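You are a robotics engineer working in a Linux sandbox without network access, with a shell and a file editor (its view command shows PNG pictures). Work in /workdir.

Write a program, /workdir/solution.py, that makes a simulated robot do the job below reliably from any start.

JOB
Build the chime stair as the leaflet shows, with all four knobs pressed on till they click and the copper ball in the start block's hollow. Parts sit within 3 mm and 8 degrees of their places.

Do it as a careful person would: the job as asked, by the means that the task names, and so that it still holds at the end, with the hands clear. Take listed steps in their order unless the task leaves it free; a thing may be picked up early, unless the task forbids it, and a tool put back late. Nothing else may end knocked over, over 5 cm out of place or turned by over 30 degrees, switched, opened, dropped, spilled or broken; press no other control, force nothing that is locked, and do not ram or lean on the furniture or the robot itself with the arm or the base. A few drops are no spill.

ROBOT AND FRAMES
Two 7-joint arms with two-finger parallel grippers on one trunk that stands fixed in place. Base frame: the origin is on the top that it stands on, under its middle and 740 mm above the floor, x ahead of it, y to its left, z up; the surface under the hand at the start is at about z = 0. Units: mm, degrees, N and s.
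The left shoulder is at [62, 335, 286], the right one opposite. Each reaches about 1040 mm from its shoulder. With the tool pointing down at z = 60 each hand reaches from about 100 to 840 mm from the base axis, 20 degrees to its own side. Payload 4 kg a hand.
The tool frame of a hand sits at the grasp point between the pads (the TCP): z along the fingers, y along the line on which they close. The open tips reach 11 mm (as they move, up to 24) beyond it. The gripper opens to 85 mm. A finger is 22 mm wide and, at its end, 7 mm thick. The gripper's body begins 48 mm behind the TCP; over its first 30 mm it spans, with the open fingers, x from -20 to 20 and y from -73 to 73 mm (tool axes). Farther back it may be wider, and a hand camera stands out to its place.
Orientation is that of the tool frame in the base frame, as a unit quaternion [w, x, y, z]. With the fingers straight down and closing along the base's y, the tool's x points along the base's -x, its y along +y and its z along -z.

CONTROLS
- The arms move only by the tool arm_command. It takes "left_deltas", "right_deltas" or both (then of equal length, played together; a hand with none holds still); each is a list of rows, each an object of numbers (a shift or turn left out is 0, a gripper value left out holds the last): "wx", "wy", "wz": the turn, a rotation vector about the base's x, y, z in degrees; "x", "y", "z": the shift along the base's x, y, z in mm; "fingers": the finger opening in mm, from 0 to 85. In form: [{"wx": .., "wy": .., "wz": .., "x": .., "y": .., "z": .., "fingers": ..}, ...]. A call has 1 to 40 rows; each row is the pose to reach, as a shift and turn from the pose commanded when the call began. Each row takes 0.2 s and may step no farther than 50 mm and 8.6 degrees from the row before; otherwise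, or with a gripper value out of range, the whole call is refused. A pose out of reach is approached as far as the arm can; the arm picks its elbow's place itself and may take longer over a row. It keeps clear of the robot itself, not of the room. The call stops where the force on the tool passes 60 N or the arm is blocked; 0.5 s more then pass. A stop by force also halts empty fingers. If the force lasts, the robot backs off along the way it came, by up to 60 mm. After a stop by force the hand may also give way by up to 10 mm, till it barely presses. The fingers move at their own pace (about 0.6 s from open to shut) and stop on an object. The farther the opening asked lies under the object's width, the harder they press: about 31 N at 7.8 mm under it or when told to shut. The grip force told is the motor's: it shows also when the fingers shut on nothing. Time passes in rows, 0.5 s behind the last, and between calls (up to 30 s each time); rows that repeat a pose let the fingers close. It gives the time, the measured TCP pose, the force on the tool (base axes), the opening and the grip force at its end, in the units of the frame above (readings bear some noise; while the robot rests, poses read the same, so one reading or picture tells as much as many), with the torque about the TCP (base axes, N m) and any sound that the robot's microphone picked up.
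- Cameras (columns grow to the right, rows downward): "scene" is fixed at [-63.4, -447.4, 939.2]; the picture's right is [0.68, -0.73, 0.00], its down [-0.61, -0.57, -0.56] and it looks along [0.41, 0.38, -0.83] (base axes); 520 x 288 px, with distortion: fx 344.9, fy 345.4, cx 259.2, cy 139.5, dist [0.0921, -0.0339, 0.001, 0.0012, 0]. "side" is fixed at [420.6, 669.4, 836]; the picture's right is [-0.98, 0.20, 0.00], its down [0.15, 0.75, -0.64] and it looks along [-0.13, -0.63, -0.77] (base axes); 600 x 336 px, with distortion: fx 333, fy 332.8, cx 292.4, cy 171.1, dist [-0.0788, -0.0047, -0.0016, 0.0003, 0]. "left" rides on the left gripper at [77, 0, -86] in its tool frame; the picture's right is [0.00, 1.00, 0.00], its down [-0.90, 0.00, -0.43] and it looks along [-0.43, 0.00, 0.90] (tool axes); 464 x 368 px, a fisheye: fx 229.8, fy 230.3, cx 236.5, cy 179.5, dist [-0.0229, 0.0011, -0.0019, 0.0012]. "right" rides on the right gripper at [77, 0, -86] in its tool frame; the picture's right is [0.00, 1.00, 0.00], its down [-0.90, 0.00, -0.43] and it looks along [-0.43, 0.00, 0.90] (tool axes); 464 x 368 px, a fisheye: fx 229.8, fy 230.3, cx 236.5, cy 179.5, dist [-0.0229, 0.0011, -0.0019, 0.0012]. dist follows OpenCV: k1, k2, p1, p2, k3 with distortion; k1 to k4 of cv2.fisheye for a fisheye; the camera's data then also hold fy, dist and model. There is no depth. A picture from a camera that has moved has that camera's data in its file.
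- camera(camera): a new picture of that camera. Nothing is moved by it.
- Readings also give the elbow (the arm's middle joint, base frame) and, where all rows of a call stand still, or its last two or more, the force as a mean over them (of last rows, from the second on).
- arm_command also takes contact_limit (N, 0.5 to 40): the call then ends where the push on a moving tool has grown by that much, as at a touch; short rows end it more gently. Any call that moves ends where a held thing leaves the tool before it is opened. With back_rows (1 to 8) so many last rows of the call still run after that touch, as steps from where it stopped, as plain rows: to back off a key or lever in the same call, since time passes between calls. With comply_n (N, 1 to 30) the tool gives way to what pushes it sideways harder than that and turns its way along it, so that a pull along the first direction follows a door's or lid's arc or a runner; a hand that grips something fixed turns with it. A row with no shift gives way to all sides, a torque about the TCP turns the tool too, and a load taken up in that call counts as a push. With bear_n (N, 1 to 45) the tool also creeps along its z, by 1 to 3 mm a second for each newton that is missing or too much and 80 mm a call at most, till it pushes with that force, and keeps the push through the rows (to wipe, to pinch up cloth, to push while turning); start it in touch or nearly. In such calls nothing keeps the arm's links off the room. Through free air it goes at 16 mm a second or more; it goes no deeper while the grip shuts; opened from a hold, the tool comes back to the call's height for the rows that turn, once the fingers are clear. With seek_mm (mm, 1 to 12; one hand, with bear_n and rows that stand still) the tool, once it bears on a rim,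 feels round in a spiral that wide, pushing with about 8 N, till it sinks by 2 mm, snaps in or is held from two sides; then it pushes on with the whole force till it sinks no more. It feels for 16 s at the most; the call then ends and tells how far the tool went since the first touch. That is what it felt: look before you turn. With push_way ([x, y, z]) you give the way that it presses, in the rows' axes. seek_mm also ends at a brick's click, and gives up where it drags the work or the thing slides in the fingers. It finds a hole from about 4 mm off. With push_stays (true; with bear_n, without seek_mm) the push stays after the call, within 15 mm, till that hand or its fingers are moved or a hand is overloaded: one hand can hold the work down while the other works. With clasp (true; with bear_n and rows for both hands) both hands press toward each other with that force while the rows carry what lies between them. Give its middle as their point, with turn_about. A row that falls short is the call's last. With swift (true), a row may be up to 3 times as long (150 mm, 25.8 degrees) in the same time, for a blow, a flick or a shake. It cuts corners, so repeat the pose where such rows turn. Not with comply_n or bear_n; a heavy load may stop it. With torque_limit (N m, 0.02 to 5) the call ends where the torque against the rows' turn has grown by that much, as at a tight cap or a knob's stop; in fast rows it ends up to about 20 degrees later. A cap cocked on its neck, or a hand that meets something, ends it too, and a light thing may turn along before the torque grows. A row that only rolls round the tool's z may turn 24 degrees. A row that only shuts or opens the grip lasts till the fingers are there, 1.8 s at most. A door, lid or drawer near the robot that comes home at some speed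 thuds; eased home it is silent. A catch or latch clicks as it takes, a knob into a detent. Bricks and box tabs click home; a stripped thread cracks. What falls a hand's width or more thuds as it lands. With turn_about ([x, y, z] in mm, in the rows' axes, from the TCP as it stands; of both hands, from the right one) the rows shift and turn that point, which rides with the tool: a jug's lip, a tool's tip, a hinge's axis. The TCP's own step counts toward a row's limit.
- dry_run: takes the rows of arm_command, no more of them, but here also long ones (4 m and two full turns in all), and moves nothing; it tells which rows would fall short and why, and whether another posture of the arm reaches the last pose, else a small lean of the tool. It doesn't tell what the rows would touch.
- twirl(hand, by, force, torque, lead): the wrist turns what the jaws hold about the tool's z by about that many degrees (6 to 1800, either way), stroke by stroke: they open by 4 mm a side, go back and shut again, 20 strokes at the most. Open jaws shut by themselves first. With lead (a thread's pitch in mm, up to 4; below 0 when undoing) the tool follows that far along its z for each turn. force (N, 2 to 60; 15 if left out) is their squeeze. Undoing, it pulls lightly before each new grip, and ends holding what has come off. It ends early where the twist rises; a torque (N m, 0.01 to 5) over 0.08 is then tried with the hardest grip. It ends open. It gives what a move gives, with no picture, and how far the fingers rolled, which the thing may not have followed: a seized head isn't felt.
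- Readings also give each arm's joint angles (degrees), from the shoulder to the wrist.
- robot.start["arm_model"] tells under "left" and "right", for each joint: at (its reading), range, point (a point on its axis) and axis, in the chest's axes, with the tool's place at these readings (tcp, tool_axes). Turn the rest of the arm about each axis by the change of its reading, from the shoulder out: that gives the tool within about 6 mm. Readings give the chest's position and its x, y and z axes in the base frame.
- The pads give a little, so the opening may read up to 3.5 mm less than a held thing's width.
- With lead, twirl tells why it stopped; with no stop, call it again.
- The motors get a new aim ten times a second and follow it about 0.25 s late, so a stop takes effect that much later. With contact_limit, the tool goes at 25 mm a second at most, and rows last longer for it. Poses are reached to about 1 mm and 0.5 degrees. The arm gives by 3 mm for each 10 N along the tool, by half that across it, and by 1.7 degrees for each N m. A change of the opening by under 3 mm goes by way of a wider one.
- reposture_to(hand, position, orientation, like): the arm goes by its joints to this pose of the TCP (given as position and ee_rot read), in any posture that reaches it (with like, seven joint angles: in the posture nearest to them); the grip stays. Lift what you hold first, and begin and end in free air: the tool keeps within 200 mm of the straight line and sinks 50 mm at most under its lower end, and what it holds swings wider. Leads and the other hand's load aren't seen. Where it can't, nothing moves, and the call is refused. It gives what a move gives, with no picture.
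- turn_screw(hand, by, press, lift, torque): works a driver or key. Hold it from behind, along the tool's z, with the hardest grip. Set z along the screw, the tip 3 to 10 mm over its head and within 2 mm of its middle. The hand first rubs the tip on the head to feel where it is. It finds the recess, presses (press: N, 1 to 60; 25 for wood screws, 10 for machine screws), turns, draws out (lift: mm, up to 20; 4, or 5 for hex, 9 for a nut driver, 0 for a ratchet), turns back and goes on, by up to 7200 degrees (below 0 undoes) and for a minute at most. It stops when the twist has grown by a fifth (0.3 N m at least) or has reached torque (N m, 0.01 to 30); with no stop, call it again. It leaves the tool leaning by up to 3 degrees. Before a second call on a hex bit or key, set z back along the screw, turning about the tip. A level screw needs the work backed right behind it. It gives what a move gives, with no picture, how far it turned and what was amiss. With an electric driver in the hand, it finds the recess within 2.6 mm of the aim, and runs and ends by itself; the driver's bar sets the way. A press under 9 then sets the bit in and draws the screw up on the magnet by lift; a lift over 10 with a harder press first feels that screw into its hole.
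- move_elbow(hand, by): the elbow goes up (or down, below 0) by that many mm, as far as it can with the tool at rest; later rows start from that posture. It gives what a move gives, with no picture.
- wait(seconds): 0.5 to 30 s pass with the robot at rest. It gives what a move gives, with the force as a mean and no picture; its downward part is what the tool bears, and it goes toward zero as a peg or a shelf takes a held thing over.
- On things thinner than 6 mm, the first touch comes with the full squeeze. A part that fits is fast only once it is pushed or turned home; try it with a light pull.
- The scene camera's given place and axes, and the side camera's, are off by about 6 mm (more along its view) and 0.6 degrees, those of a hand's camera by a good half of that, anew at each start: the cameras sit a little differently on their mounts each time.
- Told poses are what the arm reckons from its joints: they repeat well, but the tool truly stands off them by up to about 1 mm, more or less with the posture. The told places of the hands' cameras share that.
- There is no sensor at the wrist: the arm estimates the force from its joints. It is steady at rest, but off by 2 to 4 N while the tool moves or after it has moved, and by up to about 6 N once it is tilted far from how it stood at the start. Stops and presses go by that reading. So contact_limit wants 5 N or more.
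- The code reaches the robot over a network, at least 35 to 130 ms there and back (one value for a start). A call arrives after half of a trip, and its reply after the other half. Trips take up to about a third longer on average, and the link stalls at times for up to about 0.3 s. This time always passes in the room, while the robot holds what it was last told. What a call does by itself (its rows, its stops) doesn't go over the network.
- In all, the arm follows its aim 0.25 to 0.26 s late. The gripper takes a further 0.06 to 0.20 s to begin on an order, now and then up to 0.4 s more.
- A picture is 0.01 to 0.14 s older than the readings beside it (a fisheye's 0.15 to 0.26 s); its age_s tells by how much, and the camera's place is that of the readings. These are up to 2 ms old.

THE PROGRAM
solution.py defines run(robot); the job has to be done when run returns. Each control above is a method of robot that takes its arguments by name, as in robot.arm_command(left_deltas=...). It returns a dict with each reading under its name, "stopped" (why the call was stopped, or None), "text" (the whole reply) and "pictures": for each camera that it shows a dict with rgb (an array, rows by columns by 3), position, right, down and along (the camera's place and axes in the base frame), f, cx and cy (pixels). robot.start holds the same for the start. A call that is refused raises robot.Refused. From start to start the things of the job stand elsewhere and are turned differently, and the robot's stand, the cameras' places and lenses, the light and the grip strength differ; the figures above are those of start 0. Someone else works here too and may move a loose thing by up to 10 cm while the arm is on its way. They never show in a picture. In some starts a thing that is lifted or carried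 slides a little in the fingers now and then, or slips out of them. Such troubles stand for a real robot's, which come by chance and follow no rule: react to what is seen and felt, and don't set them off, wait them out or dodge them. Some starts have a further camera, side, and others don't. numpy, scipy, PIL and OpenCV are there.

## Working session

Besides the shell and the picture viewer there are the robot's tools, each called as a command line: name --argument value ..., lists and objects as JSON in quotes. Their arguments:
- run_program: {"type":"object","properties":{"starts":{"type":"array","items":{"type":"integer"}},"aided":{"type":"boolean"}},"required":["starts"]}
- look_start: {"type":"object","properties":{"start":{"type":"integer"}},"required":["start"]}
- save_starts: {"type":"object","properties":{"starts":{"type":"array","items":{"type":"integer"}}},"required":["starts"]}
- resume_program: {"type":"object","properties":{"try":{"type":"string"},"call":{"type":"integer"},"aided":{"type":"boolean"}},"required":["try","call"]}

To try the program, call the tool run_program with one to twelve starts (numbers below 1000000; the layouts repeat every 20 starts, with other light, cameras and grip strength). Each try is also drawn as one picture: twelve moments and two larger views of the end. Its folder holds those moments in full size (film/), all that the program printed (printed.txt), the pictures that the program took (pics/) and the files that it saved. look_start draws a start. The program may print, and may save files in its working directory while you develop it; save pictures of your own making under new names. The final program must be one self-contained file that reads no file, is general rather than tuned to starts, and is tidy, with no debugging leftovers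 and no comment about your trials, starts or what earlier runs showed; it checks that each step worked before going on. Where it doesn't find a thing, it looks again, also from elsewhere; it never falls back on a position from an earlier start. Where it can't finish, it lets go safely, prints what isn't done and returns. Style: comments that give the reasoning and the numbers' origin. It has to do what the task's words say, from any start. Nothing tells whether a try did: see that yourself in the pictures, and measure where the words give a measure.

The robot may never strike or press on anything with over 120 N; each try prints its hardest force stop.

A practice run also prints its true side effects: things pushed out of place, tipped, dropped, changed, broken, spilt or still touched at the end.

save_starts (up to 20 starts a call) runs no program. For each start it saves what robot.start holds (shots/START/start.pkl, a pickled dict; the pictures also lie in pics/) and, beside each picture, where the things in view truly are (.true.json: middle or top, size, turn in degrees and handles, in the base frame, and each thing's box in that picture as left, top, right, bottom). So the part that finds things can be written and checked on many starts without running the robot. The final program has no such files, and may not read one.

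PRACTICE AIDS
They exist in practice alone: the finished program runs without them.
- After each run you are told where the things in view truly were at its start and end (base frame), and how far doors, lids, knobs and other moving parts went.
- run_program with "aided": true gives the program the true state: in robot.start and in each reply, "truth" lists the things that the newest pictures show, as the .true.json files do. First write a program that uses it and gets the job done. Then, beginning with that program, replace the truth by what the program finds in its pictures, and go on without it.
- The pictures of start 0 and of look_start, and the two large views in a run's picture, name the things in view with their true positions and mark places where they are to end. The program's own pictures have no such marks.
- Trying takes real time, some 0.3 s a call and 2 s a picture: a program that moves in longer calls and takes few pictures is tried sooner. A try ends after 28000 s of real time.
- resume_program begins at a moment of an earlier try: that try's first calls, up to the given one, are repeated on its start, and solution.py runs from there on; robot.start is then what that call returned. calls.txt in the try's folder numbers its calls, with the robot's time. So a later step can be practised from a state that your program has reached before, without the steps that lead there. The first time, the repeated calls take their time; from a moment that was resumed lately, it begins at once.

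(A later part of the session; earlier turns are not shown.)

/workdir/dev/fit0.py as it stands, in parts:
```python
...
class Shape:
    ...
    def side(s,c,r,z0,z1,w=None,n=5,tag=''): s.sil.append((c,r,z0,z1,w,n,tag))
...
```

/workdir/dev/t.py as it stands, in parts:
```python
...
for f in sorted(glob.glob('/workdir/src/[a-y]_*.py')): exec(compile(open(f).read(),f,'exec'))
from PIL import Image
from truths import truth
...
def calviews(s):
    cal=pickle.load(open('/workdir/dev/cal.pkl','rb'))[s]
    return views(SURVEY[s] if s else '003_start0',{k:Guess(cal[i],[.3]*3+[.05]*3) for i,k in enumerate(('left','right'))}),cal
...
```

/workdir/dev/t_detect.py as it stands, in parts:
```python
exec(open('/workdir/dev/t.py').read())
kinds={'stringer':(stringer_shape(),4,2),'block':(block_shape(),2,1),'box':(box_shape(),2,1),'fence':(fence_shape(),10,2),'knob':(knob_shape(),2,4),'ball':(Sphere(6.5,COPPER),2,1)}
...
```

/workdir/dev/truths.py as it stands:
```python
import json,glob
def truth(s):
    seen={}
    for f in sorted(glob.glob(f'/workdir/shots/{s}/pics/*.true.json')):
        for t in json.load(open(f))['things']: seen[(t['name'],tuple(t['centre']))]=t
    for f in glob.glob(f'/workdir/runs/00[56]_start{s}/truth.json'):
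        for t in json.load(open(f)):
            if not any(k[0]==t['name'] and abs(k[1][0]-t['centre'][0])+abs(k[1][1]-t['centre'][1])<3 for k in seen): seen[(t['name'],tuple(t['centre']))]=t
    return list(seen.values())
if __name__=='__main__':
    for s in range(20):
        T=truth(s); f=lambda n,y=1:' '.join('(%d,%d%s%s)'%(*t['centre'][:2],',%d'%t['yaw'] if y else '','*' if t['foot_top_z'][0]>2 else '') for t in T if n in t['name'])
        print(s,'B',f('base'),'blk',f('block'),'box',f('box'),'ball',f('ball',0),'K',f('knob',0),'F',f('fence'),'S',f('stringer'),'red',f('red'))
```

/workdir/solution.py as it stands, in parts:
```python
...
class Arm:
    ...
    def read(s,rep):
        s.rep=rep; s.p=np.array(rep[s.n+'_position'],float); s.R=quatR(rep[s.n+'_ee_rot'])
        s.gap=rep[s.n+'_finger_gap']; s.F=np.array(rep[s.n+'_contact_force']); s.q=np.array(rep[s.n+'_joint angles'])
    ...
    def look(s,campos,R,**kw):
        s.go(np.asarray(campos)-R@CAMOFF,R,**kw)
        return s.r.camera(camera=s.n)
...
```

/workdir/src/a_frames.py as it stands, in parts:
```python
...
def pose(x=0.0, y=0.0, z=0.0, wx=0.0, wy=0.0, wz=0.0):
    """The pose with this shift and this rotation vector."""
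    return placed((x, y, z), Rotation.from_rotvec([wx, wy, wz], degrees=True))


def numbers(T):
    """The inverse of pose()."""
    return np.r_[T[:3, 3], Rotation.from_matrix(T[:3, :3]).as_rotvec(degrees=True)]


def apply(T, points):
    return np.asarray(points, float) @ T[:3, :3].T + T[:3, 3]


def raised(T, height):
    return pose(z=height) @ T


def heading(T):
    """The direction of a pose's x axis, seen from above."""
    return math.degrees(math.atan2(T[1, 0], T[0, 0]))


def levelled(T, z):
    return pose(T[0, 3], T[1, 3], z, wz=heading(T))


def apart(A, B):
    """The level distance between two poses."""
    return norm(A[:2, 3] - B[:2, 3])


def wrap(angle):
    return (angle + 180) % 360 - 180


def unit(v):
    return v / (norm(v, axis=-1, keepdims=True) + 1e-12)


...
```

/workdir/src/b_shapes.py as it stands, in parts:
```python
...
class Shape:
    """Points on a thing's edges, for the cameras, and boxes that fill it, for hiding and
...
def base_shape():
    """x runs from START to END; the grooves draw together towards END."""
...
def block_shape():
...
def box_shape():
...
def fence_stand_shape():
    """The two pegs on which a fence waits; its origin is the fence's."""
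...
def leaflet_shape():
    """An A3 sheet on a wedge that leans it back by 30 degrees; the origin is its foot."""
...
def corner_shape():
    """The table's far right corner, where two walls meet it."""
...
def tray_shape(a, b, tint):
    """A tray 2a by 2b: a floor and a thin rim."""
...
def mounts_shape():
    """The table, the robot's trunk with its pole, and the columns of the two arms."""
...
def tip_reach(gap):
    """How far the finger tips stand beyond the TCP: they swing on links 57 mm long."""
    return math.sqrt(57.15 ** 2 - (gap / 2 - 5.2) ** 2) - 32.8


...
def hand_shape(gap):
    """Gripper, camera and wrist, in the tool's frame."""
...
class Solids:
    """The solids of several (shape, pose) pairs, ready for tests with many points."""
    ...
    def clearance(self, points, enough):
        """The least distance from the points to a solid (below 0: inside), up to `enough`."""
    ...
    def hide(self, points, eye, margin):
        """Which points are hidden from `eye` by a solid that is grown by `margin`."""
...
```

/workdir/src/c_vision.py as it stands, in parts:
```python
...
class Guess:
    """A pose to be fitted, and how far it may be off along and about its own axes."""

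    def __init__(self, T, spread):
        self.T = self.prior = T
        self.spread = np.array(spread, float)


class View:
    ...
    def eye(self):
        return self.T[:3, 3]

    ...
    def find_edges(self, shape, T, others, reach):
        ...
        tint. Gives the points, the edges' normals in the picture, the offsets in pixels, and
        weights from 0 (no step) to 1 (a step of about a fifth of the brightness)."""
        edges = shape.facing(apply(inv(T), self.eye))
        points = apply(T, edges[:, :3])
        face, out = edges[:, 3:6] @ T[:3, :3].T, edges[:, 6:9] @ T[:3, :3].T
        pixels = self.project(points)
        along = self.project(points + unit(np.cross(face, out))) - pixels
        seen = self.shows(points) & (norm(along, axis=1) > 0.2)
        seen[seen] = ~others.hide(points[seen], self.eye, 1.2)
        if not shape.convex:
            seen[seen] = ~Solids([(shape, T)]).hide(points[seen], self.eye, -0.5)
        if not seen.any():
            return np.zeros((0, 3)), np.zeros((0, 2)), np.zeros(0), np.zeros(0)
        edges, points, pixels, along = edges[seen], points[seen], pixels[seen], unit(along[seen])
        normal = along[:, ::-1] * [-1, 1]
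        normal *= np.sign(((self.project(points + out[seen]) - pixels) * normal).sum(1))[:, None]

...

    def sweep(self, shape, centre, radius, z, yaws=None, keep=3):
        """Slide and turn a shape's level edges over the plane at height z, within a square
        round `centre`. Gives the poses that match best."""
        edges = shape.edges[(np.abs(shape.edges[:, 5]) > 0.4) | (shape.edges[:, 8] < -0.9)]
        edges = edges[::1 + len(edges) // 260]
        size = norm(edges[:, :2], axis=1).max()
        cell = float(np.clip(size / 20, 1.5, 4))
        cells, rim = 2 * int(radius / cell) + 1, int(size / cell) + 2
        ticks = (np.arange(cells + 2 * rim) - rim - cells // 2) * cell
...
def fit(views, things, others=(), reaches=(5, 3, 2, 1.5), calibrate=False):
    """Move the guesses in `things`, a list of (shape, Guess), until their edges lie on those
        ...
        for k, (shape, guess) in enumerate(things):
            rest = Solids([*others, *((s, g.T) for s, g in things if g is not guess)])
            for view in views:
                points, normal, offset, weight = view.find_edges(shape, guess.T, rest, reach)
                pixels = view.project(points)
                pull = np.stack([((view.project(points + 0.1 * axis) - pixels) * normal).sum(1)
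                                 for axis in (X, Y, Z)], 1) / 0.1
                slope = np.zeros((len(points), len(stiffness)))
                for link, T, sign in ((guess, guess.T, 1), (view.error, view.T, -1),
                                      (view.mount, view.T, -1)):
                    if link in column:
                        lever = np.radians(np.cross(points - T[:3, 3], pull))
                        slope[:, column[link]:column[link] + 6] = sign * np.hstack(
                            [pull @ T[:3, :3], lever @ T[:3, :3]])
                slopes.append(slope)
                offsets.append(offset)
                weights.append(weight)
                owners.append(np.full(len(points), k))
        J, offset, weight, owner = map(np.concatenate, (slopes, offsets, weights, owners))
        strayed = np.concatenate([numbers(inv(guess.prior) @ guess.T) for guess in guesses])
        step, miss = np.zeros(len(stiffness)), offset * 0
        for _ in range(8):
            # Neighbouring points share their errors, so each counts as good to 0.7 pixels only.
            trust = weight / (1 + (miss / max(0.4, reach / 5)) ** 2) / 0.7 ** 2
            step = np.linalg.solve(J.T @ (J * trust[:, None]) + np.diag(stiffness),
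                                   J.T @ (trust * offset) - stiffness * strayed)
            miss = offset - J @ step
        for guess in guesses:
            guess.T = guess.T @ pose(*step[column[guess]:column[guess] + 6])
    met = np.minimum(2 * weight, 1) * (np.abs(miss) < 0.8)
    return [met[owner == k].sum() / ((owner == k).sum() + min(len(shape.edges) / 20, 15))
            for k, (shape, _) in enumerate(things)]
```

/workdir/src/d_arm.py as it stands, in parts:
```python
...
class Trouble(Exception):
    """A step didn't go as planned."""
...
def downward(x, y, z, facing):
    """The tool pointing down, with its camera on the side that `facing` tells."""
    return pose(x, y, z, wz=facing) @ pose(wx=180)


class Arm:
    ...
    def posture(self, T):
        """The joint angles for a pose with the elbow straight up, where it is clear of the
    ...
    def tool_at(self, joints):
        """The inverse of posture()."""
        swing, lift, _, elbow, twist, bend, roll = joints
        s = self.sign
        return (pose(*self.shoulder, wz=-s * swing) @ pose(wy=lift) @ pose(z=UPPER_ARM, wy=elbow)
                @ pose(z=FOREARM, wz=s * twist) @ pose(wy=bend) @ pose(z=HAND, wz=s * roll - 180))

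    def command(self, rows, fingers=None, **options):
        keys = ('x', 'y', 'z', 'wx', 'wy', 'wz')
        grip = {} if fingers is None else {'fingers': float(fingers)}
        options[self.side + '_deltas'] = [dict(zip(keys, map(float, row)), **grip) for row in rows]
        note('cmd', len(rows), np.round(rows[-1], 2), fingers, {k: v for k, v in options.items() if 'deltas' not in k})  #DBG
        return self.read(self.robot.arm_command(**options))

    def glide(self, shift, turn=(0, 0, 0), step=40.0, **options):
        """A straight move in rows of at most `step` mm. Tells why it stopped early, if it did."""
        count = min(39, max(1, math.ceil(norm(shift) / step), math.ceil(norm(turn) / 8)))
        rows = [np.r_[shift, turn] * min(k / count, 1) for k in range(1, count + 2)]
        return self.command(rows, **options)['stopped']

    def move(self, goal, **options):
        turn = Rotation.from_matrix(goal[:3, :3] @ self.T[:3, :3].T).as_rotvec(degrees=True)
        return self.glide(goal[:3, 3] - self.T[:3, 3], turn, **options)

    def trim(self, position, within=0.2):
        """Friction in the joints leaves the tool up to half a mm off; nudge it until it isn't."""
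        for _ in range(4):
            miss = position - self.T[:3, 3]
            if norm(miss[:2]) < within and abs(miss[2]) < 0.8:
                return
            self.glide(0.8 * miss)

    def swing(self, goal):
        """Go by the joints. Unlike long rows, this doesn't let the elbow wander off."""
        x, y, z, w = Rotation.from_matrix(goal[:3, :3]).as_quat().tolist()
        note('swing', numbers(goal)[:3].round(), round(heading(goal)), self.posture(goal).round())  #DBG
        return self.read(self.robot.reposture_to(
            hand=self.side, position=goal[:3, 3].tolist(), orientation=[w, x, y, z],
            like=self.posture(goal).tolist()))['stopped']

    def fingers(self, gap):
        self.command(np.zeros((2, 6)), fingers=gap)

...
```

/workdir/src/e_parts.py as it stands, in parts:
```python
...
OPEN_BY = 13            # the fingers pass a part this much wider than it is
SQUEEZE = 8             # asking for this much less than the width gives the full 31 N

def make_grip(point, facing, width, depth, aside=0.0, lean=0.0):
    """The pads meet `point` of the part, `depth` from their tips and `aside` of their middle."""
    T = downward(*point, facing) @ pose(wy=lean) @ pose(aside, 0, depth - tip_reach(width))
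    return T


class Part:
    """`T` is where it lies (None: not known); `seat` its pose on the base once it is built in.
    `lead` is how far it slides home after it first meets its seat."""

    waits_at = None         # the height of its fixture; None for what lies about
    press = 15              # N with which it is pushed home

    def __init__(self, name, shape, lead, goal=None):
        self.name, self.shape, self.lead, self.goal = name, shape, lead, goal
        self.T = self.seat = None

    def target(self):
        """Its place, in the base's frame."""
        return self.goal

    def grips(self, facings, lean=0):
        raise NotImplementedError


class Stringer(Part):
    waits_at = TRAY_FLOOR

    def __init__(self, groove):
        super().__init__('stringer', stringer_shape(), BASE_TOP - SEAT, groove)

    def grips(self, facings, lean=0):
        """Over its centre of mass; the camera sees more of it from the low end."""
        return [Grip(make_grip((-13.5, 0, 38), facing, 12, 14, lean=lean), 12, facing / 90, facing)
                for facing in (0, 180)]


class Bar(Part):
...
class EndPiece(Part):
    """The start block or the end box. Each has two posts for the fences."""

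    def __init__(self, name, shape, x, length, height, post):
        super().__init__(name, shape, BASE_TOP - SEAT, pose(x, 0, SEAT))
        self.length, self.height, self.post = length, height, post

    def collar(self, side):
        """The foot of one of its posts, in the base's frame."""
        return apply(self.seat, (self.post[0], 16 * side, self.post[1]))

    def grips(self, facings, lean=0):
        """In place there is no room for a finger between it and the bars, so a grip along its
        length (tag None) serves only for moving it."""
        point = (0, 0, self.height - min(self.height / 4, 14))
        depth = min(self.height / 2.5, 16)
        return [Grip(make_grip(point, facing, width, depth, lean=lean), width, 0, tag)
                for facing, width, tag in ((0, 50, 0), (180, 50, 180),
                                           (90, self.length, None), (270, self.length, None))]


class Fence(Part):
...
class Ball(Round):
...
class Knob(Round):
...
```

```bash
cd /workdir && python3 - <<'E'
p='/workdir/src/c_vision.py'; s=open(p).read()
s=s.replace('''    """A pose to be fitted, and how far it may be off along and about its own axes."""

    def __init__(self, T, spread):
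        self.T = self.prior = T
        self.spread = np.array(spread, float)
''','''    """A pose to be fitted, and how far it may be off along and about the axes of `pivot`,
    a frame that rides with it."""

    def __init__(self, T, spread, pivot=np.eye(4)):
        self.pivot = pivot
        self.frame = self.prior = T @ pivot
        self.spread = np.array(spread, float)

    @property
    def T(self):
        return self.frame @ inv(self.pivot)

    def strayed(self):
        return numbers(inv(self.prior) @ self.frame)
''')
s=s.replace("for link, T, sign in ((guess, guess.T, 1),","for link, T, sign in ((guess, guess.frame, 1),")
s=s.replace("strayed = np.concatenate([numbers(inv(guess.prior) @ guess.T) for guess in guesses])","strayed = np.concatenate([guess.strayed() for guess in guesses])")
s=s.replace("guess.T = guess.T @ pose(*step","guess.frame = guess.frame @ pose(*step")
s=s.replace("others.hide(points[seen], self.eye, 1.2)","others.hide(points[seen], self.eye, np.array([1.2, 1.2, -1.0]))")
s=s.replace("yaws=None, keep=3):","yaws=None, keep=4):")
open(p,'w').write(s)
p='/workdir/src/e_parts.py'; s=open(p).read()
s=s.replace('''    T = downward(*point, facing) @ pose(wy=lean) @ pose(aside, 0, depth - tip_reach(width))
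    return T
''','''    return downward(*point, facing) @ pose(wy=lean) @ pose(aside, 0, depth - tip_reach(width))
''')
s=s.replace('''    press = 15 ''','''    rise = 24               # the last look before the grip is taken from this much higher
    press = 15 ''')
s=s.replace('''    waits_at = TRAY_FLOOR
''','''    waits_at, rise = TRAY_FLOOR, 42
''')
s=s.replace('''        self.length, self.height, self.post = length, height, post
''','''        self.length, self.height, self.post = length, height, post
        self.rise = 22 + height / 4
''')
open(p,'w').write(s)
E
cat > src/f_scene.py <<'E'
# ---------------------------------------------------------------- the table and what is on it

CRUISE = 140.0          # what is carried stays this high: the finished stair stands 127 tall
SEEN = 0.5              # a thing counts as seen if this share of its edge points is met

# How far off a guess may be: for a first find, for a thing on a known floor, and for the base.
# Height and tilt are left as free as the arm's own errors need.
ROUGH = (10, 10, 4, 0.5, 0.5, 4)
STANDING = (4, 4, 0.5, 0.15, 0.15, 4)
WORK = (2, 2, 0.8, 0.15, 0.15, 0.7)


class Scene:
    """What is known of the things on the table."""

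    def __init__(self):
        stringers = [Stringer(groove) for groove in GROOVES]
        # From the low end upward, so that the fingers always have a free step beside them.
        bars = [Bar(colour, stringers) for colour in reversed(BAR_COLOURS)]
        block = EndPiece('start block', block_shape(), -106, 44, 78, (8, 84))
        box = EndPiece('end box', box_shape(), 106, 42, 25, (-8, 27))
        self.ball = Ball(block)
        self.parts = [*stringers, *bars, block, box, self.ball,         # the leaflet's order
                      *(Fence(side, block, box) for side in (-1, 1)),
                      *(Knob(piece, side) for piece in (block, box) for side in (-1, 1))]
        self.base = self.corner = None
        self.fixtures = [(mounts_shape(), np.eye(4))]
        self.trays = []
        self.ruled_out = []                 # (kind of part, pose) of what only looked like one

    def stair(self, without=None):
        """The base with the parts that are built in, as one shape."""
        shape = base_shape()
        for part in self.parts:
            if part.seat is not None and part is not without:
                shape.add(part.shape, part.seat)
        return shape

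    def around(self, without=None):
        """Everything known but the stair, as (shape, pose) pairs."""
        loose = [(p.shape, p.T) for p in self.parts if p.T is not None and p is not without]
        return self.fixtures + self.trays + loose

    def everything(self, without=None):
        stair = [] if self.base is None else [(self.stair(without), self.base)]
        return self.around(without) + stair

    def floor(self, T):
        """The height of the surface under a pose."""
        floors = [(tray.solids[0][1], at, TRAY_FLOOR) for tray, at in self.trays]
        for half, at, z in floors:
            if (np.abs(apply(inv(at), T[:3, 3])[:2]) < half[:2]).all():
                return z
        return 0.0

    def facings(self):
        """Directions to try for the hand: all round, and exactly along the base and the trays."""
        along = [heading(T) for T in [self.base] + [at for _, at in self.trays]]
        return [*range(0, 360, 20), *(yaw + turn for yaw in along for turn in range(0, 360, 90))]

    def refit(self, shape, T, views, others, spread=STANDING, turns=True):
        """Fit a shape from T, and from the quarter turns that a sweep might mistake for it."""
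        best = (-1, None)
        for turn in range(0, max(shape.period, 1), 90) if turns else [0]:
            guess = Guess(T @ pose(wz=turn), spread)
            share, = fit(views, [(shape, guess)], others, reaches=(6, 4, 2.5, 1.5))
            if share > best[0]:
                best = (share, guess.T)
        return best

    def find(self, shape, views, z, others, spread=STANDING, centre=None, radius=300, **options):
        """Where the views show a shape, best first, as (share, pose). z None: on the floor."""
        found, tried = [], []
        for view in views:
            middle = view.tool[:2, 3] if centre is None else centre
            for T in view.sweep(shape, middle, radius, 2 if z is None else z, **options):
                if all(apart(T, other) > 3 for other in tried):
                    tried.append(T)
                    start = levelled(T, self.floor(T) if z is None else z)
                    found.append(self.refit(shape, start, views, others, spread, 'yaws' not in options))
        found.sort(key=lambda entry: -entry[0])
        distinct = []
        for share, T in found:
            if share > SEEN and all(apart(T, other) > 12 for _, other in distinct):
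                distinct.append((share, T))
        note('find', [(round(s, 2), numbers(T)[:3].round(1).tolist(), round(heading(T), 1)) for s, T in distinct[:6]], 'next', [round(s, 2) for s, _ in found if s <= SEEN][:1])  #DBG
        return distinct

    def spot(self, part, views, **where):
        """Look in these views for a part, and for those of its twins that aren't known yet."""
        twins = [p for p in self.parts if p.name == part.name and p.T is None and p.seat is None]
        twins.sort(key=lambda p: p is not part)
        note('spot', part.name)  #DBG
        found = self.find(part.shape, views, part.waits_at, self.everything(),
                          keep=3 + len(twins), **where)
        for _, T in found:
            middle = apply(T, part.shape.skin.mean(0))[None]
            if (twins and Solids(self.everything()).clearance(middle, 2) > 1
                    and all(name != part.name or apart(T, at) > 10 for name, at in self.ruled_out)):
                twins.pop(0).T = T
        return part.T is not None


E
cat > src/g_job.py <<'E'
# ---------------------------------------------------------------- the job

Plan = collections.namedtuple('Plan', 'cost arm take put')


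class Builder:
    def __init__(self, robot):
        self.scene = Scene()
        self.left, self.right = self.arms = Arm(robot, 'left'), Arm(robot, 'right')
        self.busy = None                    # the arm that isn't parked

    # ---- moving about

    def parking(self, arm):
        """Out of the other arm's way, and with a view of its own tray."""
        if arm is self.left:
            return downward(370, max(self.scene.base[1, 3] + 380, 400), 260, -90)
        return downward(330, max(self.scene.corner[1, 3] + 210, -520), 260, 90)

    def obstacles(self, arm, without=None):
        other = self.right if arm is self.left else self.left
        return Solids(self.scene.everything(without) + [(hand_shape(85), self.parking(other))])

    def park(self):
        if self.busy:
            arm = self.busy
            self.travel(arm, self.parking(arm), 85)
            self.busy = None

    def travel(self, arm, goal, gap=None, load=None):
        """Up to cruising height, across, and down to `goal`. An empty hand takes the opening
        `gap` on the way up; `load` is the skin of what it holds, in the tool's frame."""
        if self.busy is not arm:
            self.park()
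            self.busy = arm
        skin = hand_shape(round(max(arm.gap, gap or 0))).skin
        skin = skin if load is None else np.vstack([skin, load])
        start, end = (raised(T, max(0, CRUISE - apply(T, skin)[:, 2].min())) for T in (arm.T, goal))
        stopped = start[2, 3] > arm.T[2, 3] + 2 and arm.move(start, step=25)
        if gap is not None and abs(gap - arm.gap) > 2:
            arm.command(np.zeros((1, 6)), fingers=gap)
        for stop in self.route(arm, start, end, skin):
            stopped = stopped or arm.swing(stop)
        if not stopped and end[2, 3] > goal[2, 3] + 2:
            stopped = arm.move(goal, step=25)
        if stopped:
            raise Trouble(stopped)

    def route(self, arm, start, end, skin):
        """The poses to swing through. The joints turn evenly, so the hand goes in an arc round
        the shoulder; where that passes too near the leaflet or a wall, it is drawn in."""
        if arm.posture(end) is None:
            raise Trouble('a place is out of reach')
        first, last = arm.posture(start), arm.posture(end)
        if first is None:
            return [end]
        solids = self.obstacles(arm)

        def room(*stops):
            joints = [first, *(arm.posture(T) for T in stops)]
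            if any(q is None for q in joints):
                return -math.inf
            return min(solids.clearance(apply(arm.tool_at(a + (b - a) * k / 8), skin), 15)
                       for a, b in zip(joints, joints[1:]) for k in range(1, 8))

        if room(end) >= 12:
            return [end]
        ways = [[end], [raised(start, 90), raised(end, 90), end]]
        middle = arm.tool_at((first + last) / 2)
        for up, out in itertools.product((60, 120), (0, -80, 80, -160)):
            away = unit(np.r_[middle[:2, 3] - arm.shoulder[:2], 0])
            ways.append([pose(*(out * away + up * Z)) @ middle, end])
        return max(ways, key=lambda stops: room(*stops) - len(stops))

    def view_from(self, x, y):
        """A picture from high over a place, by whichever hand gets there."""
        arms = self.arms if y > self.scene.base[1, 3] + 100 else self.arms[::-1]
        for arm in arms:
            solids = self.obstacles(arm)
            for back, turn in itertools.product((0, 60, 120), (-90, 90, -140, 140, 0)):
                out = unit(np.array([x, y]) - arm.shoulder[:2])
                facing = math.degrees(math.atan2(out[1], out[0])) - turn * arm.sign
                T = downward(x, y, 210, facing)
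                T[:2, 3] -= back * out * np.sign(apart(T, pose(*arm.shoulder)) - 400)
                if self.room(arm, T, 85, solids, 25) >= 25:
                    self.travel(arm, T, 85)
                    return [arm.look()]
        return []

    # ---- getting to know the table

    def survey(self):
        """Find the base and the room, calibrate both cameras on the base, find the parts."""
        scene = self.scene
        for arm in self.arms:
            if arm.swing(downward(370, 230 * arm.sign, 260, -90 * arm.sign)):
                raise Trouble('an arm could not leave its starting place')
        views = {arm: [arm.look()] for arm in self.arms}
        first = views[self.left] + views[self.right]

        def landmark(name, shape, arm, spare, **where):
            for attempt in range(2):
                pictures = first if attempt == 0 else views[arm][-1:]
                found = scene.find(shape, pictures, 0, [], ROUGH, **where)
                if found:
                    return levelled(found[0][1], 0)
                if attempt == 0:
                    arm.swing(spare)
                    views[arm].append(arm.look())
            raise Trouble(f'the {name} was not found')

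        middle = downward(330, 30, 280, 180)
        scene.base = landmark('base', base_shape(), self.left, middle, centre=(300, 0))
        leaflet = leaflet_shape()
        scene.fixtures.append((leaflet, landmark('leaflet', leaflet, self.left, middle,
                                                 centre=(520, 50), yaws=(-3, 0, 3))))
        corner = corner_shape()
        scene.corner = landmark("table's corner", corner, self.right, downward(400, -330, 300, 110),
                                centre=(700, -600), yaws=(0,))
        scene.fixtures.append((corner, scene.corner))
        self.right.swing(self.parking(self.right))
        views[self.right].append(self.right.look())

        for arm in self.arms:
            views[arm] += self.calibrate(arm)
        self.park()
        scene.corner = levelled(scene.refit(corner, scene.corner, views[self.right][:2], [],
                                            turns=False)[1], 0)
        scene.fixtures[-1] = (corner, scene.corner)
        self.take_stock(views[self.left], views[self.right])

    def calibrate(self, arm):
        """The camera sits up to 6 mm and 0.6 degrees off its told place. Seen from three
        sides, the base shows by how much."""
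        scene, views = self.scene, []
        x, y = scene.base[:2, 3]
        out = math.degrees(math.atan2(y - arm.shoulder[1], x - arm.shoulder[0]))
        for turn in (-115, 0, 115):
            self.travel(arm, downward(x, y, 165, out + turn * arm.sign), 85)
            views.append(arm.look())
        base = Guess(scene.base, (10, 10, 0.01, 0.01, 0.01, 3))
        share, = fit(views, [(base_shape(), base)], reaches=(12, 10, 8, 5, 3, 2, 1.5, 1.5),
                     calibrate=True)
        note('calibrated', share, numbers(arm.mount.T), numbers(base.T))  #DBG
        if share < 0.7:
            raise Trouble('the cameras could not be calibrated on the base')
        scene.base = base.T
        if arm is self.left:
            self.park()
            views.append(arm.look())
        return views

    def take_stock(self, left_views, right_views):
        scene = self.scene
        views = left_views + right_views
        for part in scene.parts:
            if isinstance(part, (Stringer, Bar)) and part.T is None:
                scene.spot(part, [left_views[0], left_views[-1]])
        # The pale tray hardly shows against the table, but the stringers stand in clips on it.
        stringers = [p.T for p in scene.parts if isinstance(p, Stringer) and p.T is not None]
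        if len(stringers) == 2:
            middle = pose(*(stringers[0][:2, 3] + stringers[1][:2, 3]) / 2, wz=heading(stringers[0]))
            scene.trays.append((tray_shape(143, 143, LIGHT), middle @ pose(0, -88.5)))
        tray = tray_shape(148.5, 143, DARK)
        for _, T in scene.find(tray, right_views[:3], 0, scene.everything())[:1]:
            scene.trays.append((tray, levelled(T, 0)))
        for kind, pictures in ((Fence, right_views[:2]), (EndPiece, views), (Round, views)):
            for part in scene.parts:
                if isinstance(part, kind) and part.T is None:
                    scene.spot(part, pictures)
                if isinstance(part, Fence) and kind is Fence and part.T is not None:
                    scene.fixtures.append((fence_stand_shape(), part.T))

    def search(self, part):
        """Go over the whole table, from where the part was last known outward."""
        scene = self.scene
        ys = np.arange(scene.corner[1, 3] + 170, scene.base[1, 3] + 520, 190)
        places = sorted(itertools.product((250, 480), ys), key=lambda p: norm(p - part.last_seen))
        for x, y in [part.last_seen, *places]:
            if scene.spot(part, self.view_from(x, y), radius=240):
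                return
        raise Trouble('it was not found')

    # ---- choosing a grip

    @staticmethod
    def room(arm, T, gap, solids, enough=5.0):
        """The hand's clearance at T and on the way straight down to it."""
        if arm.posture(T) is None or arm.posture(raised(T, 120)) is None:
            return -math.inf
        skin = apply(T, hand_shape(round(gap)).skin)
        for height in (0, 20, 50):
            enough = solids.clearance(skin + height * Z, enough) if enough > 0 else enough
        return enough

    def rate(self, arm, grips, T, solids):
        """For each tag the best of the grips that can be made on a part at T: (cost, grip)."""
        best = {}
        for grip in sorted(grips, key=lambda g: g.cost):
            tool = T @ grip.T
            joints = arm.posture(tool)
            if joints is None:
                continue
            cost = grip.cost + abs(joints[6]) / 200 + max(0, abs(joints[6]) - 145) / 8
            if cost < best.get(grip.tag, [math.inf])[0]:
                room = self.room(arm, tool, grip.width + OPEN_BY, solids, 3.0)
                cost += 4 * (3 - room)
                if room > 0.8 and cost < best.get(grip.tag, [math.inf])[0]:
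                    best[grip.tag] = (cost, grip)
        return best

    def options(self, part, T):
        """Both arms, each with what it costs to use it: the farther one has to swap places."""
        near = self.left if T[1, 3] > self.scene.base[1, 3] + 120 else self.right
        return [(arm, 0 if arm is near else 4) for arm in self.arms]

    def plan(self, part, T):
        """The best way to take a part at T and put it in its place with the tool upright, so
        that the camera sees the seat and the push goes straight down. None if there is none."""
        scene, plans = self.scene, []
        facings = scene.facings()
        place = scene.base @ part.target()
        for arm, extra in self.options(part, T):
            solids = self.obstacles(arm, part)
            puts = self.rate(arm, part.grips(np.array(facings) - heading(place)), place, solids)
            puts.pop(None, None)
            for lean in LEANS if part is scene.ball else [0]:
                grips = [g for g in part.grips(np.array(facings) - heading(T), lean) if g.tag in puts]
                takes = self.rate(arm, grips, T, solids)
                plans += [Plan(extra + abs(lean) / 8 + cost + puts[tag][0], arm, grip, puts[tag][1])
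                          for tag, (cost, grip) in takes.items()]
                if any(plan.cost < 4 + abs(lean) / 8 for plan in plans):
                    break
        return min(plans, key=lambda plan: plan.cost, default=None)

    def plan_detour(self, part):
        """For a part close under a shoulder, or turned so that the wrist would run out of turn:
        a grip, leaning if need be, and a free place on the table from which plan() can go on."""
        scene, takes = self.scene, []
        facings = np.array(scene.facings()) - heading(part.T)
        for arm, extra in self.options(part, part.T):
            solids = self.obstacles(arm, part)
            solids_and_part = self.obstacles(arm)
            for lean in LEANS:
                for grip in part.grips(facings, lean):
                    rated = self.rate(arm, [grip], part.T, solids_and_part) if not isinstance(part, Round) else {}
                    takes += [(extra + abs(lean) / 8 + cost, arm, g) for cost, g in rated.values()]
                if isinstance(part, Round):
                    rated = self.rate(arm, part.grips(facings, lean), part.T, solids)
                    takes += [(extra + abs(lean) / 8 + cost, arm, g) for cost, g in rated.values()]
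        takes.sort(key=lambda take: take[0])

        solids = Solids(scene.everything(part)[1:])
        size = norm(part.shape.skin[:, :2], axis=1).max()
        places = [pose(x, y) for x in range(200, 650, 25)
                  for y in np.arange(scene.corner[1, 3], scene.base[1, 3] + 300, 25)]
        places = [T for T in places if solids.clearance(T[None, :3, 3], size + 30) >= size + 30]
        places.sort(key=lambda T: apart(T, part.T) + apart(T, scene.base))
        for cost, arm, grip in takes[:6]:
            solids = self.obstacles(arm, part)
            for place in places:
                if arm.posture(downward(*place[:2, 3], 30, heading(pose(wz=0)))) is None:
                    continue
                turned = [place @ pose(wz=yaw) for yaw in range(0, 360, 30)]
                rated = [(self.rate(arm, [grip], T, solids), T) for T in turned]
                for _, T in sorted(((r[grip.tag][0], T) for r, T in rated if r), key=lambda e: e[0])[:4]:
                    onward = self.plan(part, T)
                    if onward and onward.cost < 4:
                        return Plan(cost, arm, grip, grip), T
        raise Trouble('no way to take it was found')

    # ---- handling a part

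    def sight(self, arm, part, turns):
        """Measure a part anew from where the hand is. Somebody may have moved it."""
        scene, view, before = self.scene, arm.look(), part.T
        z = scene.floor(before) if part.waits_at is None else part.waits_at
        share, T = scene.refit(part.shape, levelled(before, z), [view], scene.everything(part), turns=turns)
        note('sight', part.name, round(share, 2), numbers(inv(before) @ T), numbers(T))  #DBG
        shown(view, [(part.shape, T)], scene.everything(part))  #DBG
        part.last_seen = before[:2, 3]
        if share < SEEN:
            part.T = None
            scene.spot(part, [view], centre=before[:2, 3], radius=130)
            if part.T is None:
                scene.ruled_out.append((part.name, before))
            raise Trouble('it is not where it was')
        part.T = T
        if apart(T, before) > 8 or abs(wrap(heading(T) - heading(before))) > 8:
            raise Trouble('it lies otherwise than it seemed')

    def take(self, arm, part, grip):
        """Pick a part up. Gives its pose in the tool's frame."""
        self.travel(arm, raised(part.T @ grip.T, part.rise + 65), grip.width + OPEN_BY)
        self.sight(arm, part, turns=isinstance(part, EndPiece))
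        if arm.move(raised(part.T @ grip.T, part.rise), step=5, contact_limit=10):
            raise Trouble('something is in the way')
        self.sight(arm, part, turns=False)
        goal = part.T @ grip.T
        arm.move(raised(goal, part.rise - 3))
        if arm.move(goal, step=3, contact_limit=8) and norm(arm.T[:3, 3] - goal[:3, 3]) > 2:
            raise Trouble('the fingers met something')
        arm.trim(goal[:3, 3], 0.5)
        arm.fingers(grip.width - SQUEEZE)
        if not self.holds(arm, grip):
            arm.fingers(grip.width + OPEN_BY)
            raise Trouble('the grip missed')
        # The pads centre it and turn it square; along them it stays where it was.
        x, _, z, _, wy, _ = numbers(inv(arm.T) @ goal)
        part.last_seen, part.T = part.T[:2, 3], None
        arm.glide(16 * Z, step=4)
        return pose(x, 0, z, wy=wy)

    @staticmethod
    def holds(arm, grip):
        """The pads give, so the opening reads up to 3.5 mm under the width."""
        return -4.5 < arm.gap - grip.width < 1.5

    def set_down(self, arm, part, held, place, grip):
        goal = place @ inv(held)
        self.travel(arm, raised(goal, 14), load=apply(held, part.shape.skin))
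        arm.move(raised(goal, -2), step=1.2, contact_limit=6)
        part.T = levelled(arm.T @ held, place[2, 3])
        arm.fingers(grip.width + OPEN_BY)

    def line_up(self, arm, part, held):
        """Measure the held part and the stair in one picture. Gives the part's pose in the
        tool's frame, and the stair's pose as the arm has to reckon it in this posture."""
        scene, view = self.scene, arm.look()
        stair = scene.stair()
        pads = inv(held) @ pose(z=tip_reach(arm.gap) - 6)
        tilt = 0.01 if part is scene.ball else 1
        for spread in ((2, 0.8, 2, 0.4 * tilt, 3 * tilt, 0.4 * tilt), (0.8, 0.5, 0.5, 0.25 * tilt, 0.5 * tilt, 0.25 * tilt)):
            work, load = Guess(scene.base, WORK), Guess(view.tool @ held, spread, pads)
            shares = fit([view], [(stair, work), (part.shape, load)], scene.around(), reaches=(6, 4, 2.5, 1.5, 1.5))
            note('line_up', np.round(shares, 2), 'work', work.strayed(), 'load', load.strayed(), 'off', numbers(inv(work.T @ part.target()) @ load.T))  #DBG
        shown(view, [(stair, work.T), (part.shape, load.T)], scene.around())  #DBG
        if shares[0] < SEEN:
            raise Trouble('the stair is not where it was')
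        scene.base = levelled(work.T, 0)
        return inv(view.tool) @ load.T, work.T

    def build_in(self, arm, part, held, grip):
        scene, target = self.scene, part.target()
        self.travel(arm, scene.base @ raised(target, part.lead + 30) @ inv(held),
                    load=apply(held, part.shape.skin))
        if not self.holds(arm, grip):
            raise Trouble('it slipped out')
        held, work = self.line_up(arm, part, held)
        goal = work @ raised(target, part.lead + 6) @ inv(held)
        arm.move(goal, step=5, contact_limit=8)
        held, work = self.line_up(arm, part, held)
        goal = work @ raised(target, part.lead + 2) @ inv(held)
        arm.move(goal)
        arm.trim(goal[:3, 3])

        def off():
            return numbers(inv(work @ target) @ arm.T @ held)

        note('aligned', off())  #DBG
        arm.glide(-(part.lead + 4) * Z, step=1.2, contact_limit=7)
        note('descended', off())  #DBG
        if off()[2] > 1.5 and part.press:
            arm.command(np.zeros((2, 6)), bear_n=part.press, seek_mm=3)
            note('sought', off())  #DBG
        elif part.press > 20:
            arm.command(np.zeros((6, 6)), bear_n=part.press)
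            note('pressed', off())  #DBG
        arm.fingers(grip.width + OPEN_BY - 3)
        arm.glide(55 * Z, step=12)
        self.inspect(arm, part)

    def inspect(self, arm, part):
        scene, view, target = self.scene, arm.look(), part.target()
        stair = scene.stair(part)
        for spread in ((1.5, 1.5, 2, 2, 2, 1.5), (1, 1, 0.2, 0.1, 0.1, 1)):
            work = Guess(scene.base, WORK)
            fit([view], [(stair, work)], scene.around() + [(part.shape, scene.base @ target)])
            guess = Guess(work.T @ target, spread)
            share, = fit([view], [(part.shape, guess)], scene.around() + [(stair, work.T)])
            note('inspect', part.name, round(share, 2), guess.strayed(), 'work', work.strayed())  #DBG
        shown(view, [(stair, work.T), (part.shape, guess.T)], scene.around())  #DBG
        scene.base = levelled(work.T, 0)
        part.seat = levelled(inv(work.T) @ guess.T, target[2, 3])

    def install(self, part):
        for _ in range(6):
            try:
                if part.T is None:
                    self.search(part)
                plan, place = self.plan(part, part.T), None
                if plan is None:
                    plan, place = self.plan_detour(part)
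                note('plan', part.name, plan.arm.side, round(plan.cost, 1), numbers(plan.take.T), plan.take.tag, None if place is None else numbers(place))  #DBG
                held = self.take(plan.arm, part, plan.take) @ inv(plan.put.T)
                if place is None:
                    self.build_in(plan.arm, part, held, plan.put)
                    return True
                self.set_down(plan.arm, part, held, place, plan.put)
            except Trouble as trouble:
                note('TROUBLE', part.name, trouble)  #DBG
        return False

    def build(self):
        self.survey()
        for part in self.scene.parts:
            checkpoint(self, part)  #DBG
            if not self.install(part):
                break
        self.park()


def run(robot):
    Builder(robot).build()
E
python3 - <<'E'
p='/workdir/src/e_parts.py'; s=open(p).read()
s=s.replace("        self.T = self.seat = None\n","        self.T = self.seat = None\n        self.last_seen = np.array([350.0, 0.0])\n")
s=s.replace("SQUEEZE = 8 ","LEANS = (0, -15, 15, -25, 25, -35, 35, -45, 45)     # about the line on which the fingers close\nSQUEEZE = 8 ")
open(p,'w').write(s)
E
cat > src/y_dev.py <<'E'


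# ================= development hooks (not part of the final program)
import time, pickle, os, traceback, copy
np.set_printoptions(suppress=True, linewidth=250, precision=2)
DEV = dict(log=None, calls=0, t0=time.time(), n=0, time=0, offline=False)
def note(*a):
    if DEV['log'] is not None: print(*[str(x).replace('np.float64', '') for x in a], file=DEV['log'], flush=True)
def log(arm, r):
    DEV['time'] = r['time_s']
    extra = [l for l in r['text'].split('\n') if l and not l.startswith(('time_s', 'left_', 'right_', 'chest', 'stopped in row'))]
    extra = [l for l in extra if 'joints allow' not in l]
    note('   #%d t%.0f/%.0f' % (DEV['calls'], r['time_s'], time.time() - DEV['t0']), arm.side[0], arm.T[:3, 3].round(1), 'F', arm.force.round(1), 'gap', arm.gap, 'q', np.round(r[arm.side + '_joint angles']).astype(int), 'STOP ' + r['stopped'][:90] if r.get('stopped') else '', ' | '.join(extra)[:330] if DEV['calls'] else '')
def keep(view, arm, picture):
    DEV['n'] += 1; view.number = DEV['n']; view.raw = dict(picture=dict(picture), tcp=arm.T[:3, 3].copy(), gap=arm.gap, side=arm.side)
    view.raw['picture'] = {k: np.array(v) if k == 'rgb' else v for k, v in picture.items()}
    note('   view', view.number)
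    pickle.dump(dict(view.raw, mount=arm.mount.T), open('view_%03d.pkl' % view.number, 'wb'))
def shown(view, placed, others):
    if DEV['log'] is not None and not DEV['offline']:
        flat = lambda L: [(s.edges if e else None, s.solids, getattr(s, 'radius', 0), s.convex, T) for (s, T), e in L]
        pickle.dump(dict(placed=flat((p, 1) for p in placed), others=flat((p, 0) for p in others)), open('shown_%03d.pkl' % view.number, 'wb'))
def state_of(b):
    s = b.scene; flat = lambda L: [(sh.solids, T) for sh, T in L]
    return dict(base=s.base, corner=s.corner, fixtures=flat(s.fixtures), trays=flat(s.trays), ruled_out=s.ruled_out, mounts=[a.mount.T for a in b.arms], busy=b.busy and b.busy.side,
                parts=[{k: v for k, v in vars(p).items() if isinstance(v, (np.ndarray, int, float, bool, type(None)))} for p in s.parts], calls=DEV['calls'], n=DEV['n'])
def restore(b, d):
    s = b.scene
    def shape(solids): sh = Shape(); sh.solids = solids; return sh
    s.base, s.corner, s.ruled_out = d['base'], d['corner'], d['ruled_out']
    s.fixtures, s.trays = ([(shape(a), T) for a, T in d[k]] for k in ('fixtures', 'trays'))
    for a, T in zip(b.arms, d['mounts']): a.mount = Guess(T, [.3] * 3 + [.05] * 3)
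    for p, v in zip(s.parts, d['parts']): vars(p).update({k: v[k] for k in ('T', 'seat', 'last_seen')})
    b.busy = {'left': b.left, 'right': b.right, None: None}[d['busy']]; DEV['calls'] = d['calls']; DEV['n'] = d['n']
class Enough(Exception): pass
def checkpoint(b, part):
    k = b.scene.parts.index(part); note('=====', k, part.name, 'call', DEV['calls'], 't', DEV['time'])
    pickle.dump(state_of(b), open('state_%02d.pkl' % k, 'wb'))
    if k >= CONFIG.get('until', 99): raise Enough()
class Counting:
    def __init__(s, r): s.r = r; s.start = r.start; s.Refused = r.Refused
    def __getattr__(s, n):
        def f(**k): DEV['calls'] += 1; return getattr(s.r, n)(**k)
        return f
_run = run
def run(robot):
    DEV['log'] = open('log.txt', 'w')
    try:
        if 'state' in CONFIG:
            def survey(b):
                restore(b, pickle.loads(CONFIG['state']))
            Builder.survey = survey
        _run(Counting(robot))
    except Enough: pass
    except Exception:
        note(traceback.format_exc()); print(traceback.format_exc()[-600:])
    note('END', DEV['time'], time.time() - DEV['t0']); DEV['log'].close()
    print(' ; '.join(l.strip()[:100] for l in open('log.txt') if l.startswith(('TROUBLE', 'END')))[:900])
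E
cat > dev/build.py <<'E'
import sys,glob,re
args=dict(a.split('=') for a in sys.argv[1:] if '=' in a); final='final' in sys.argv
src=''.join(open(f).read() for f in sorted(glob.glob('/workdir/src/[a-x]_*.py')))
if final: src=''.join(l for l in src.splitlines(True) if '#DBG' not in l)
else:
    cfg={}
    if 'until' in args: cfg['until']=int(args['until'])
    if 'state' in args: cfg['state']=open(args['state'],'rb').read()
    src+=open('/workdir/src/y_dev.py').read()+'CONFIG = %r\n'%cfg
    if 'extra' in args: src+=open(args['extra']).read()
compile(src,'s','exec'); open('/workdir/solution.py','w').write(src); print(len(src.splitlines()),'lines')
E
sed -i 's/^from PIL import Image/CONFIG={}\nfrom PIL import Image/' dev/t.py
cat > dev/t_plan.py <<'E'
exec(open('/workdir/dev/t.py').read())
class Fake:
    def __init__(s,k): s.start=pickle.load(open(f'/workdir/shots/{k}/start.pkl','rb'))
def setup(k):
    b=Builder(Fake(k)); sc=b.scene; T=truth(k); used=[]
    at=lambda t,z:pose(*t['centre'][:2],z,wz=t['yaw'])
    get=lambda n:[t for t in T if n in t['name']]
    sc.base=at(get('base')[0],0); f=get('fence'); mid=pose(*(np.array(f[0]['centre'][:2])+f[1]['centre'][:2])/2,wz=f[0]['yaw'])
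    sc.trays.append((tray_shape(143,148.5,DARK),mid@pose(0,-89.5))); y0={8:50,18:50}.get(k,f[0]['centre'][1]+310); x0=683 if k in(5,6,8,18) else 733
    sc.corner=pose(x0,y0-633); sc.fixtures+=[(corner_shape(),sc.corner)]
    cal=pickle.load(open('/workdir/dev/cal.pkl','rb')); sc.fixtures.append((leaflet_shape(),levelled(cal[k][3],0) if k in cal else pose(x0-195,y0)))
    s=get('stringer'); sc.trays.append((tray_shape(143,143,LIGHT),pose(*(np.array(s[0]['centre'][:2])+s[1]['centre'][:2])/2,wz=s[0]['yaw'])@pose(0,-88.5)))
    for p in sc.parts:
        for t in get(p.name.replace(' bar',' chime')):
            if not any(t is u for u in used):
                used.append(t); p.T=at(t,p.waits_at or sc.floor(at(t,0)))
                if isinstance(p,Fence): sc.fixtures.append((fence_stand_shape(),p.T))
                break
    return b
if __name__=='__main__':
  for k in [int(a) for a in sys.argv[1:]]:
    b=setup(k); out=[]; t0=time.time()
    for p in b.scene.parts:
        if p.T is not None:
            t=time.time(); pl=b.plan(p,p.T); tag=''
            if pl is None:
                try: pl,T=b.plan_detour(p); tag='D(%d,%d)'%tuple(T[:2,3])
                except Trouble: out.append(p.name+' FAIL'); pl=None
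            if pl:
                lean=round(math.degrees(math.acos(np.clip(-pl.take.T[2,2],-1,1))))
                if tag or pl.cost>3 or lean: out.append('%s %s%.0f%s%s%s%s'%(p.name,pl.arm.side[0],pl.cost,' lean%d'%lean if lean else '',pl.take.tag if isinstance(p,Round) else '',tag,' %.0fs'%(time.time()-t) if time.time()-t>3 else ''))
        p.seat=p.target(); p.T=None
    print(k,'%.0fs'%(time.time()-t0),' | '.join(out),flush=True)
E
(python3 dev/t_plan.py 0 1 2 3 4 5 6 7 8 9 > /tmp/o1 2>&1 & python3 dev/t_plan.py 10 11 12 13 14 15 16 17 18 19 > /tmp/o2 2>&1; wait); cat /tmp/o1 /tmp/o2
```

```text
Still running in the background as job /tmp/bash_jobs.1000/522f467361f0 (pid 2509).
```

```bash
cat /tmp/o1 /tmp/o2 2>/dev/null | tail -80; ls /tmp/bash_jobs.1000/522f467361f0; cat /tmp/bash_jobs.1000/522f467361f0/rc; ps aux | grep t_plan | head
```

```text
pid
stderr
stdout
waiter
agent     2656  0.0  0.0   4320  2656 ?        S    17:34   0:00 grep t_plancat: /tmp/bash_jobs.1000/522f467361f0/rc: No such file or directory
```

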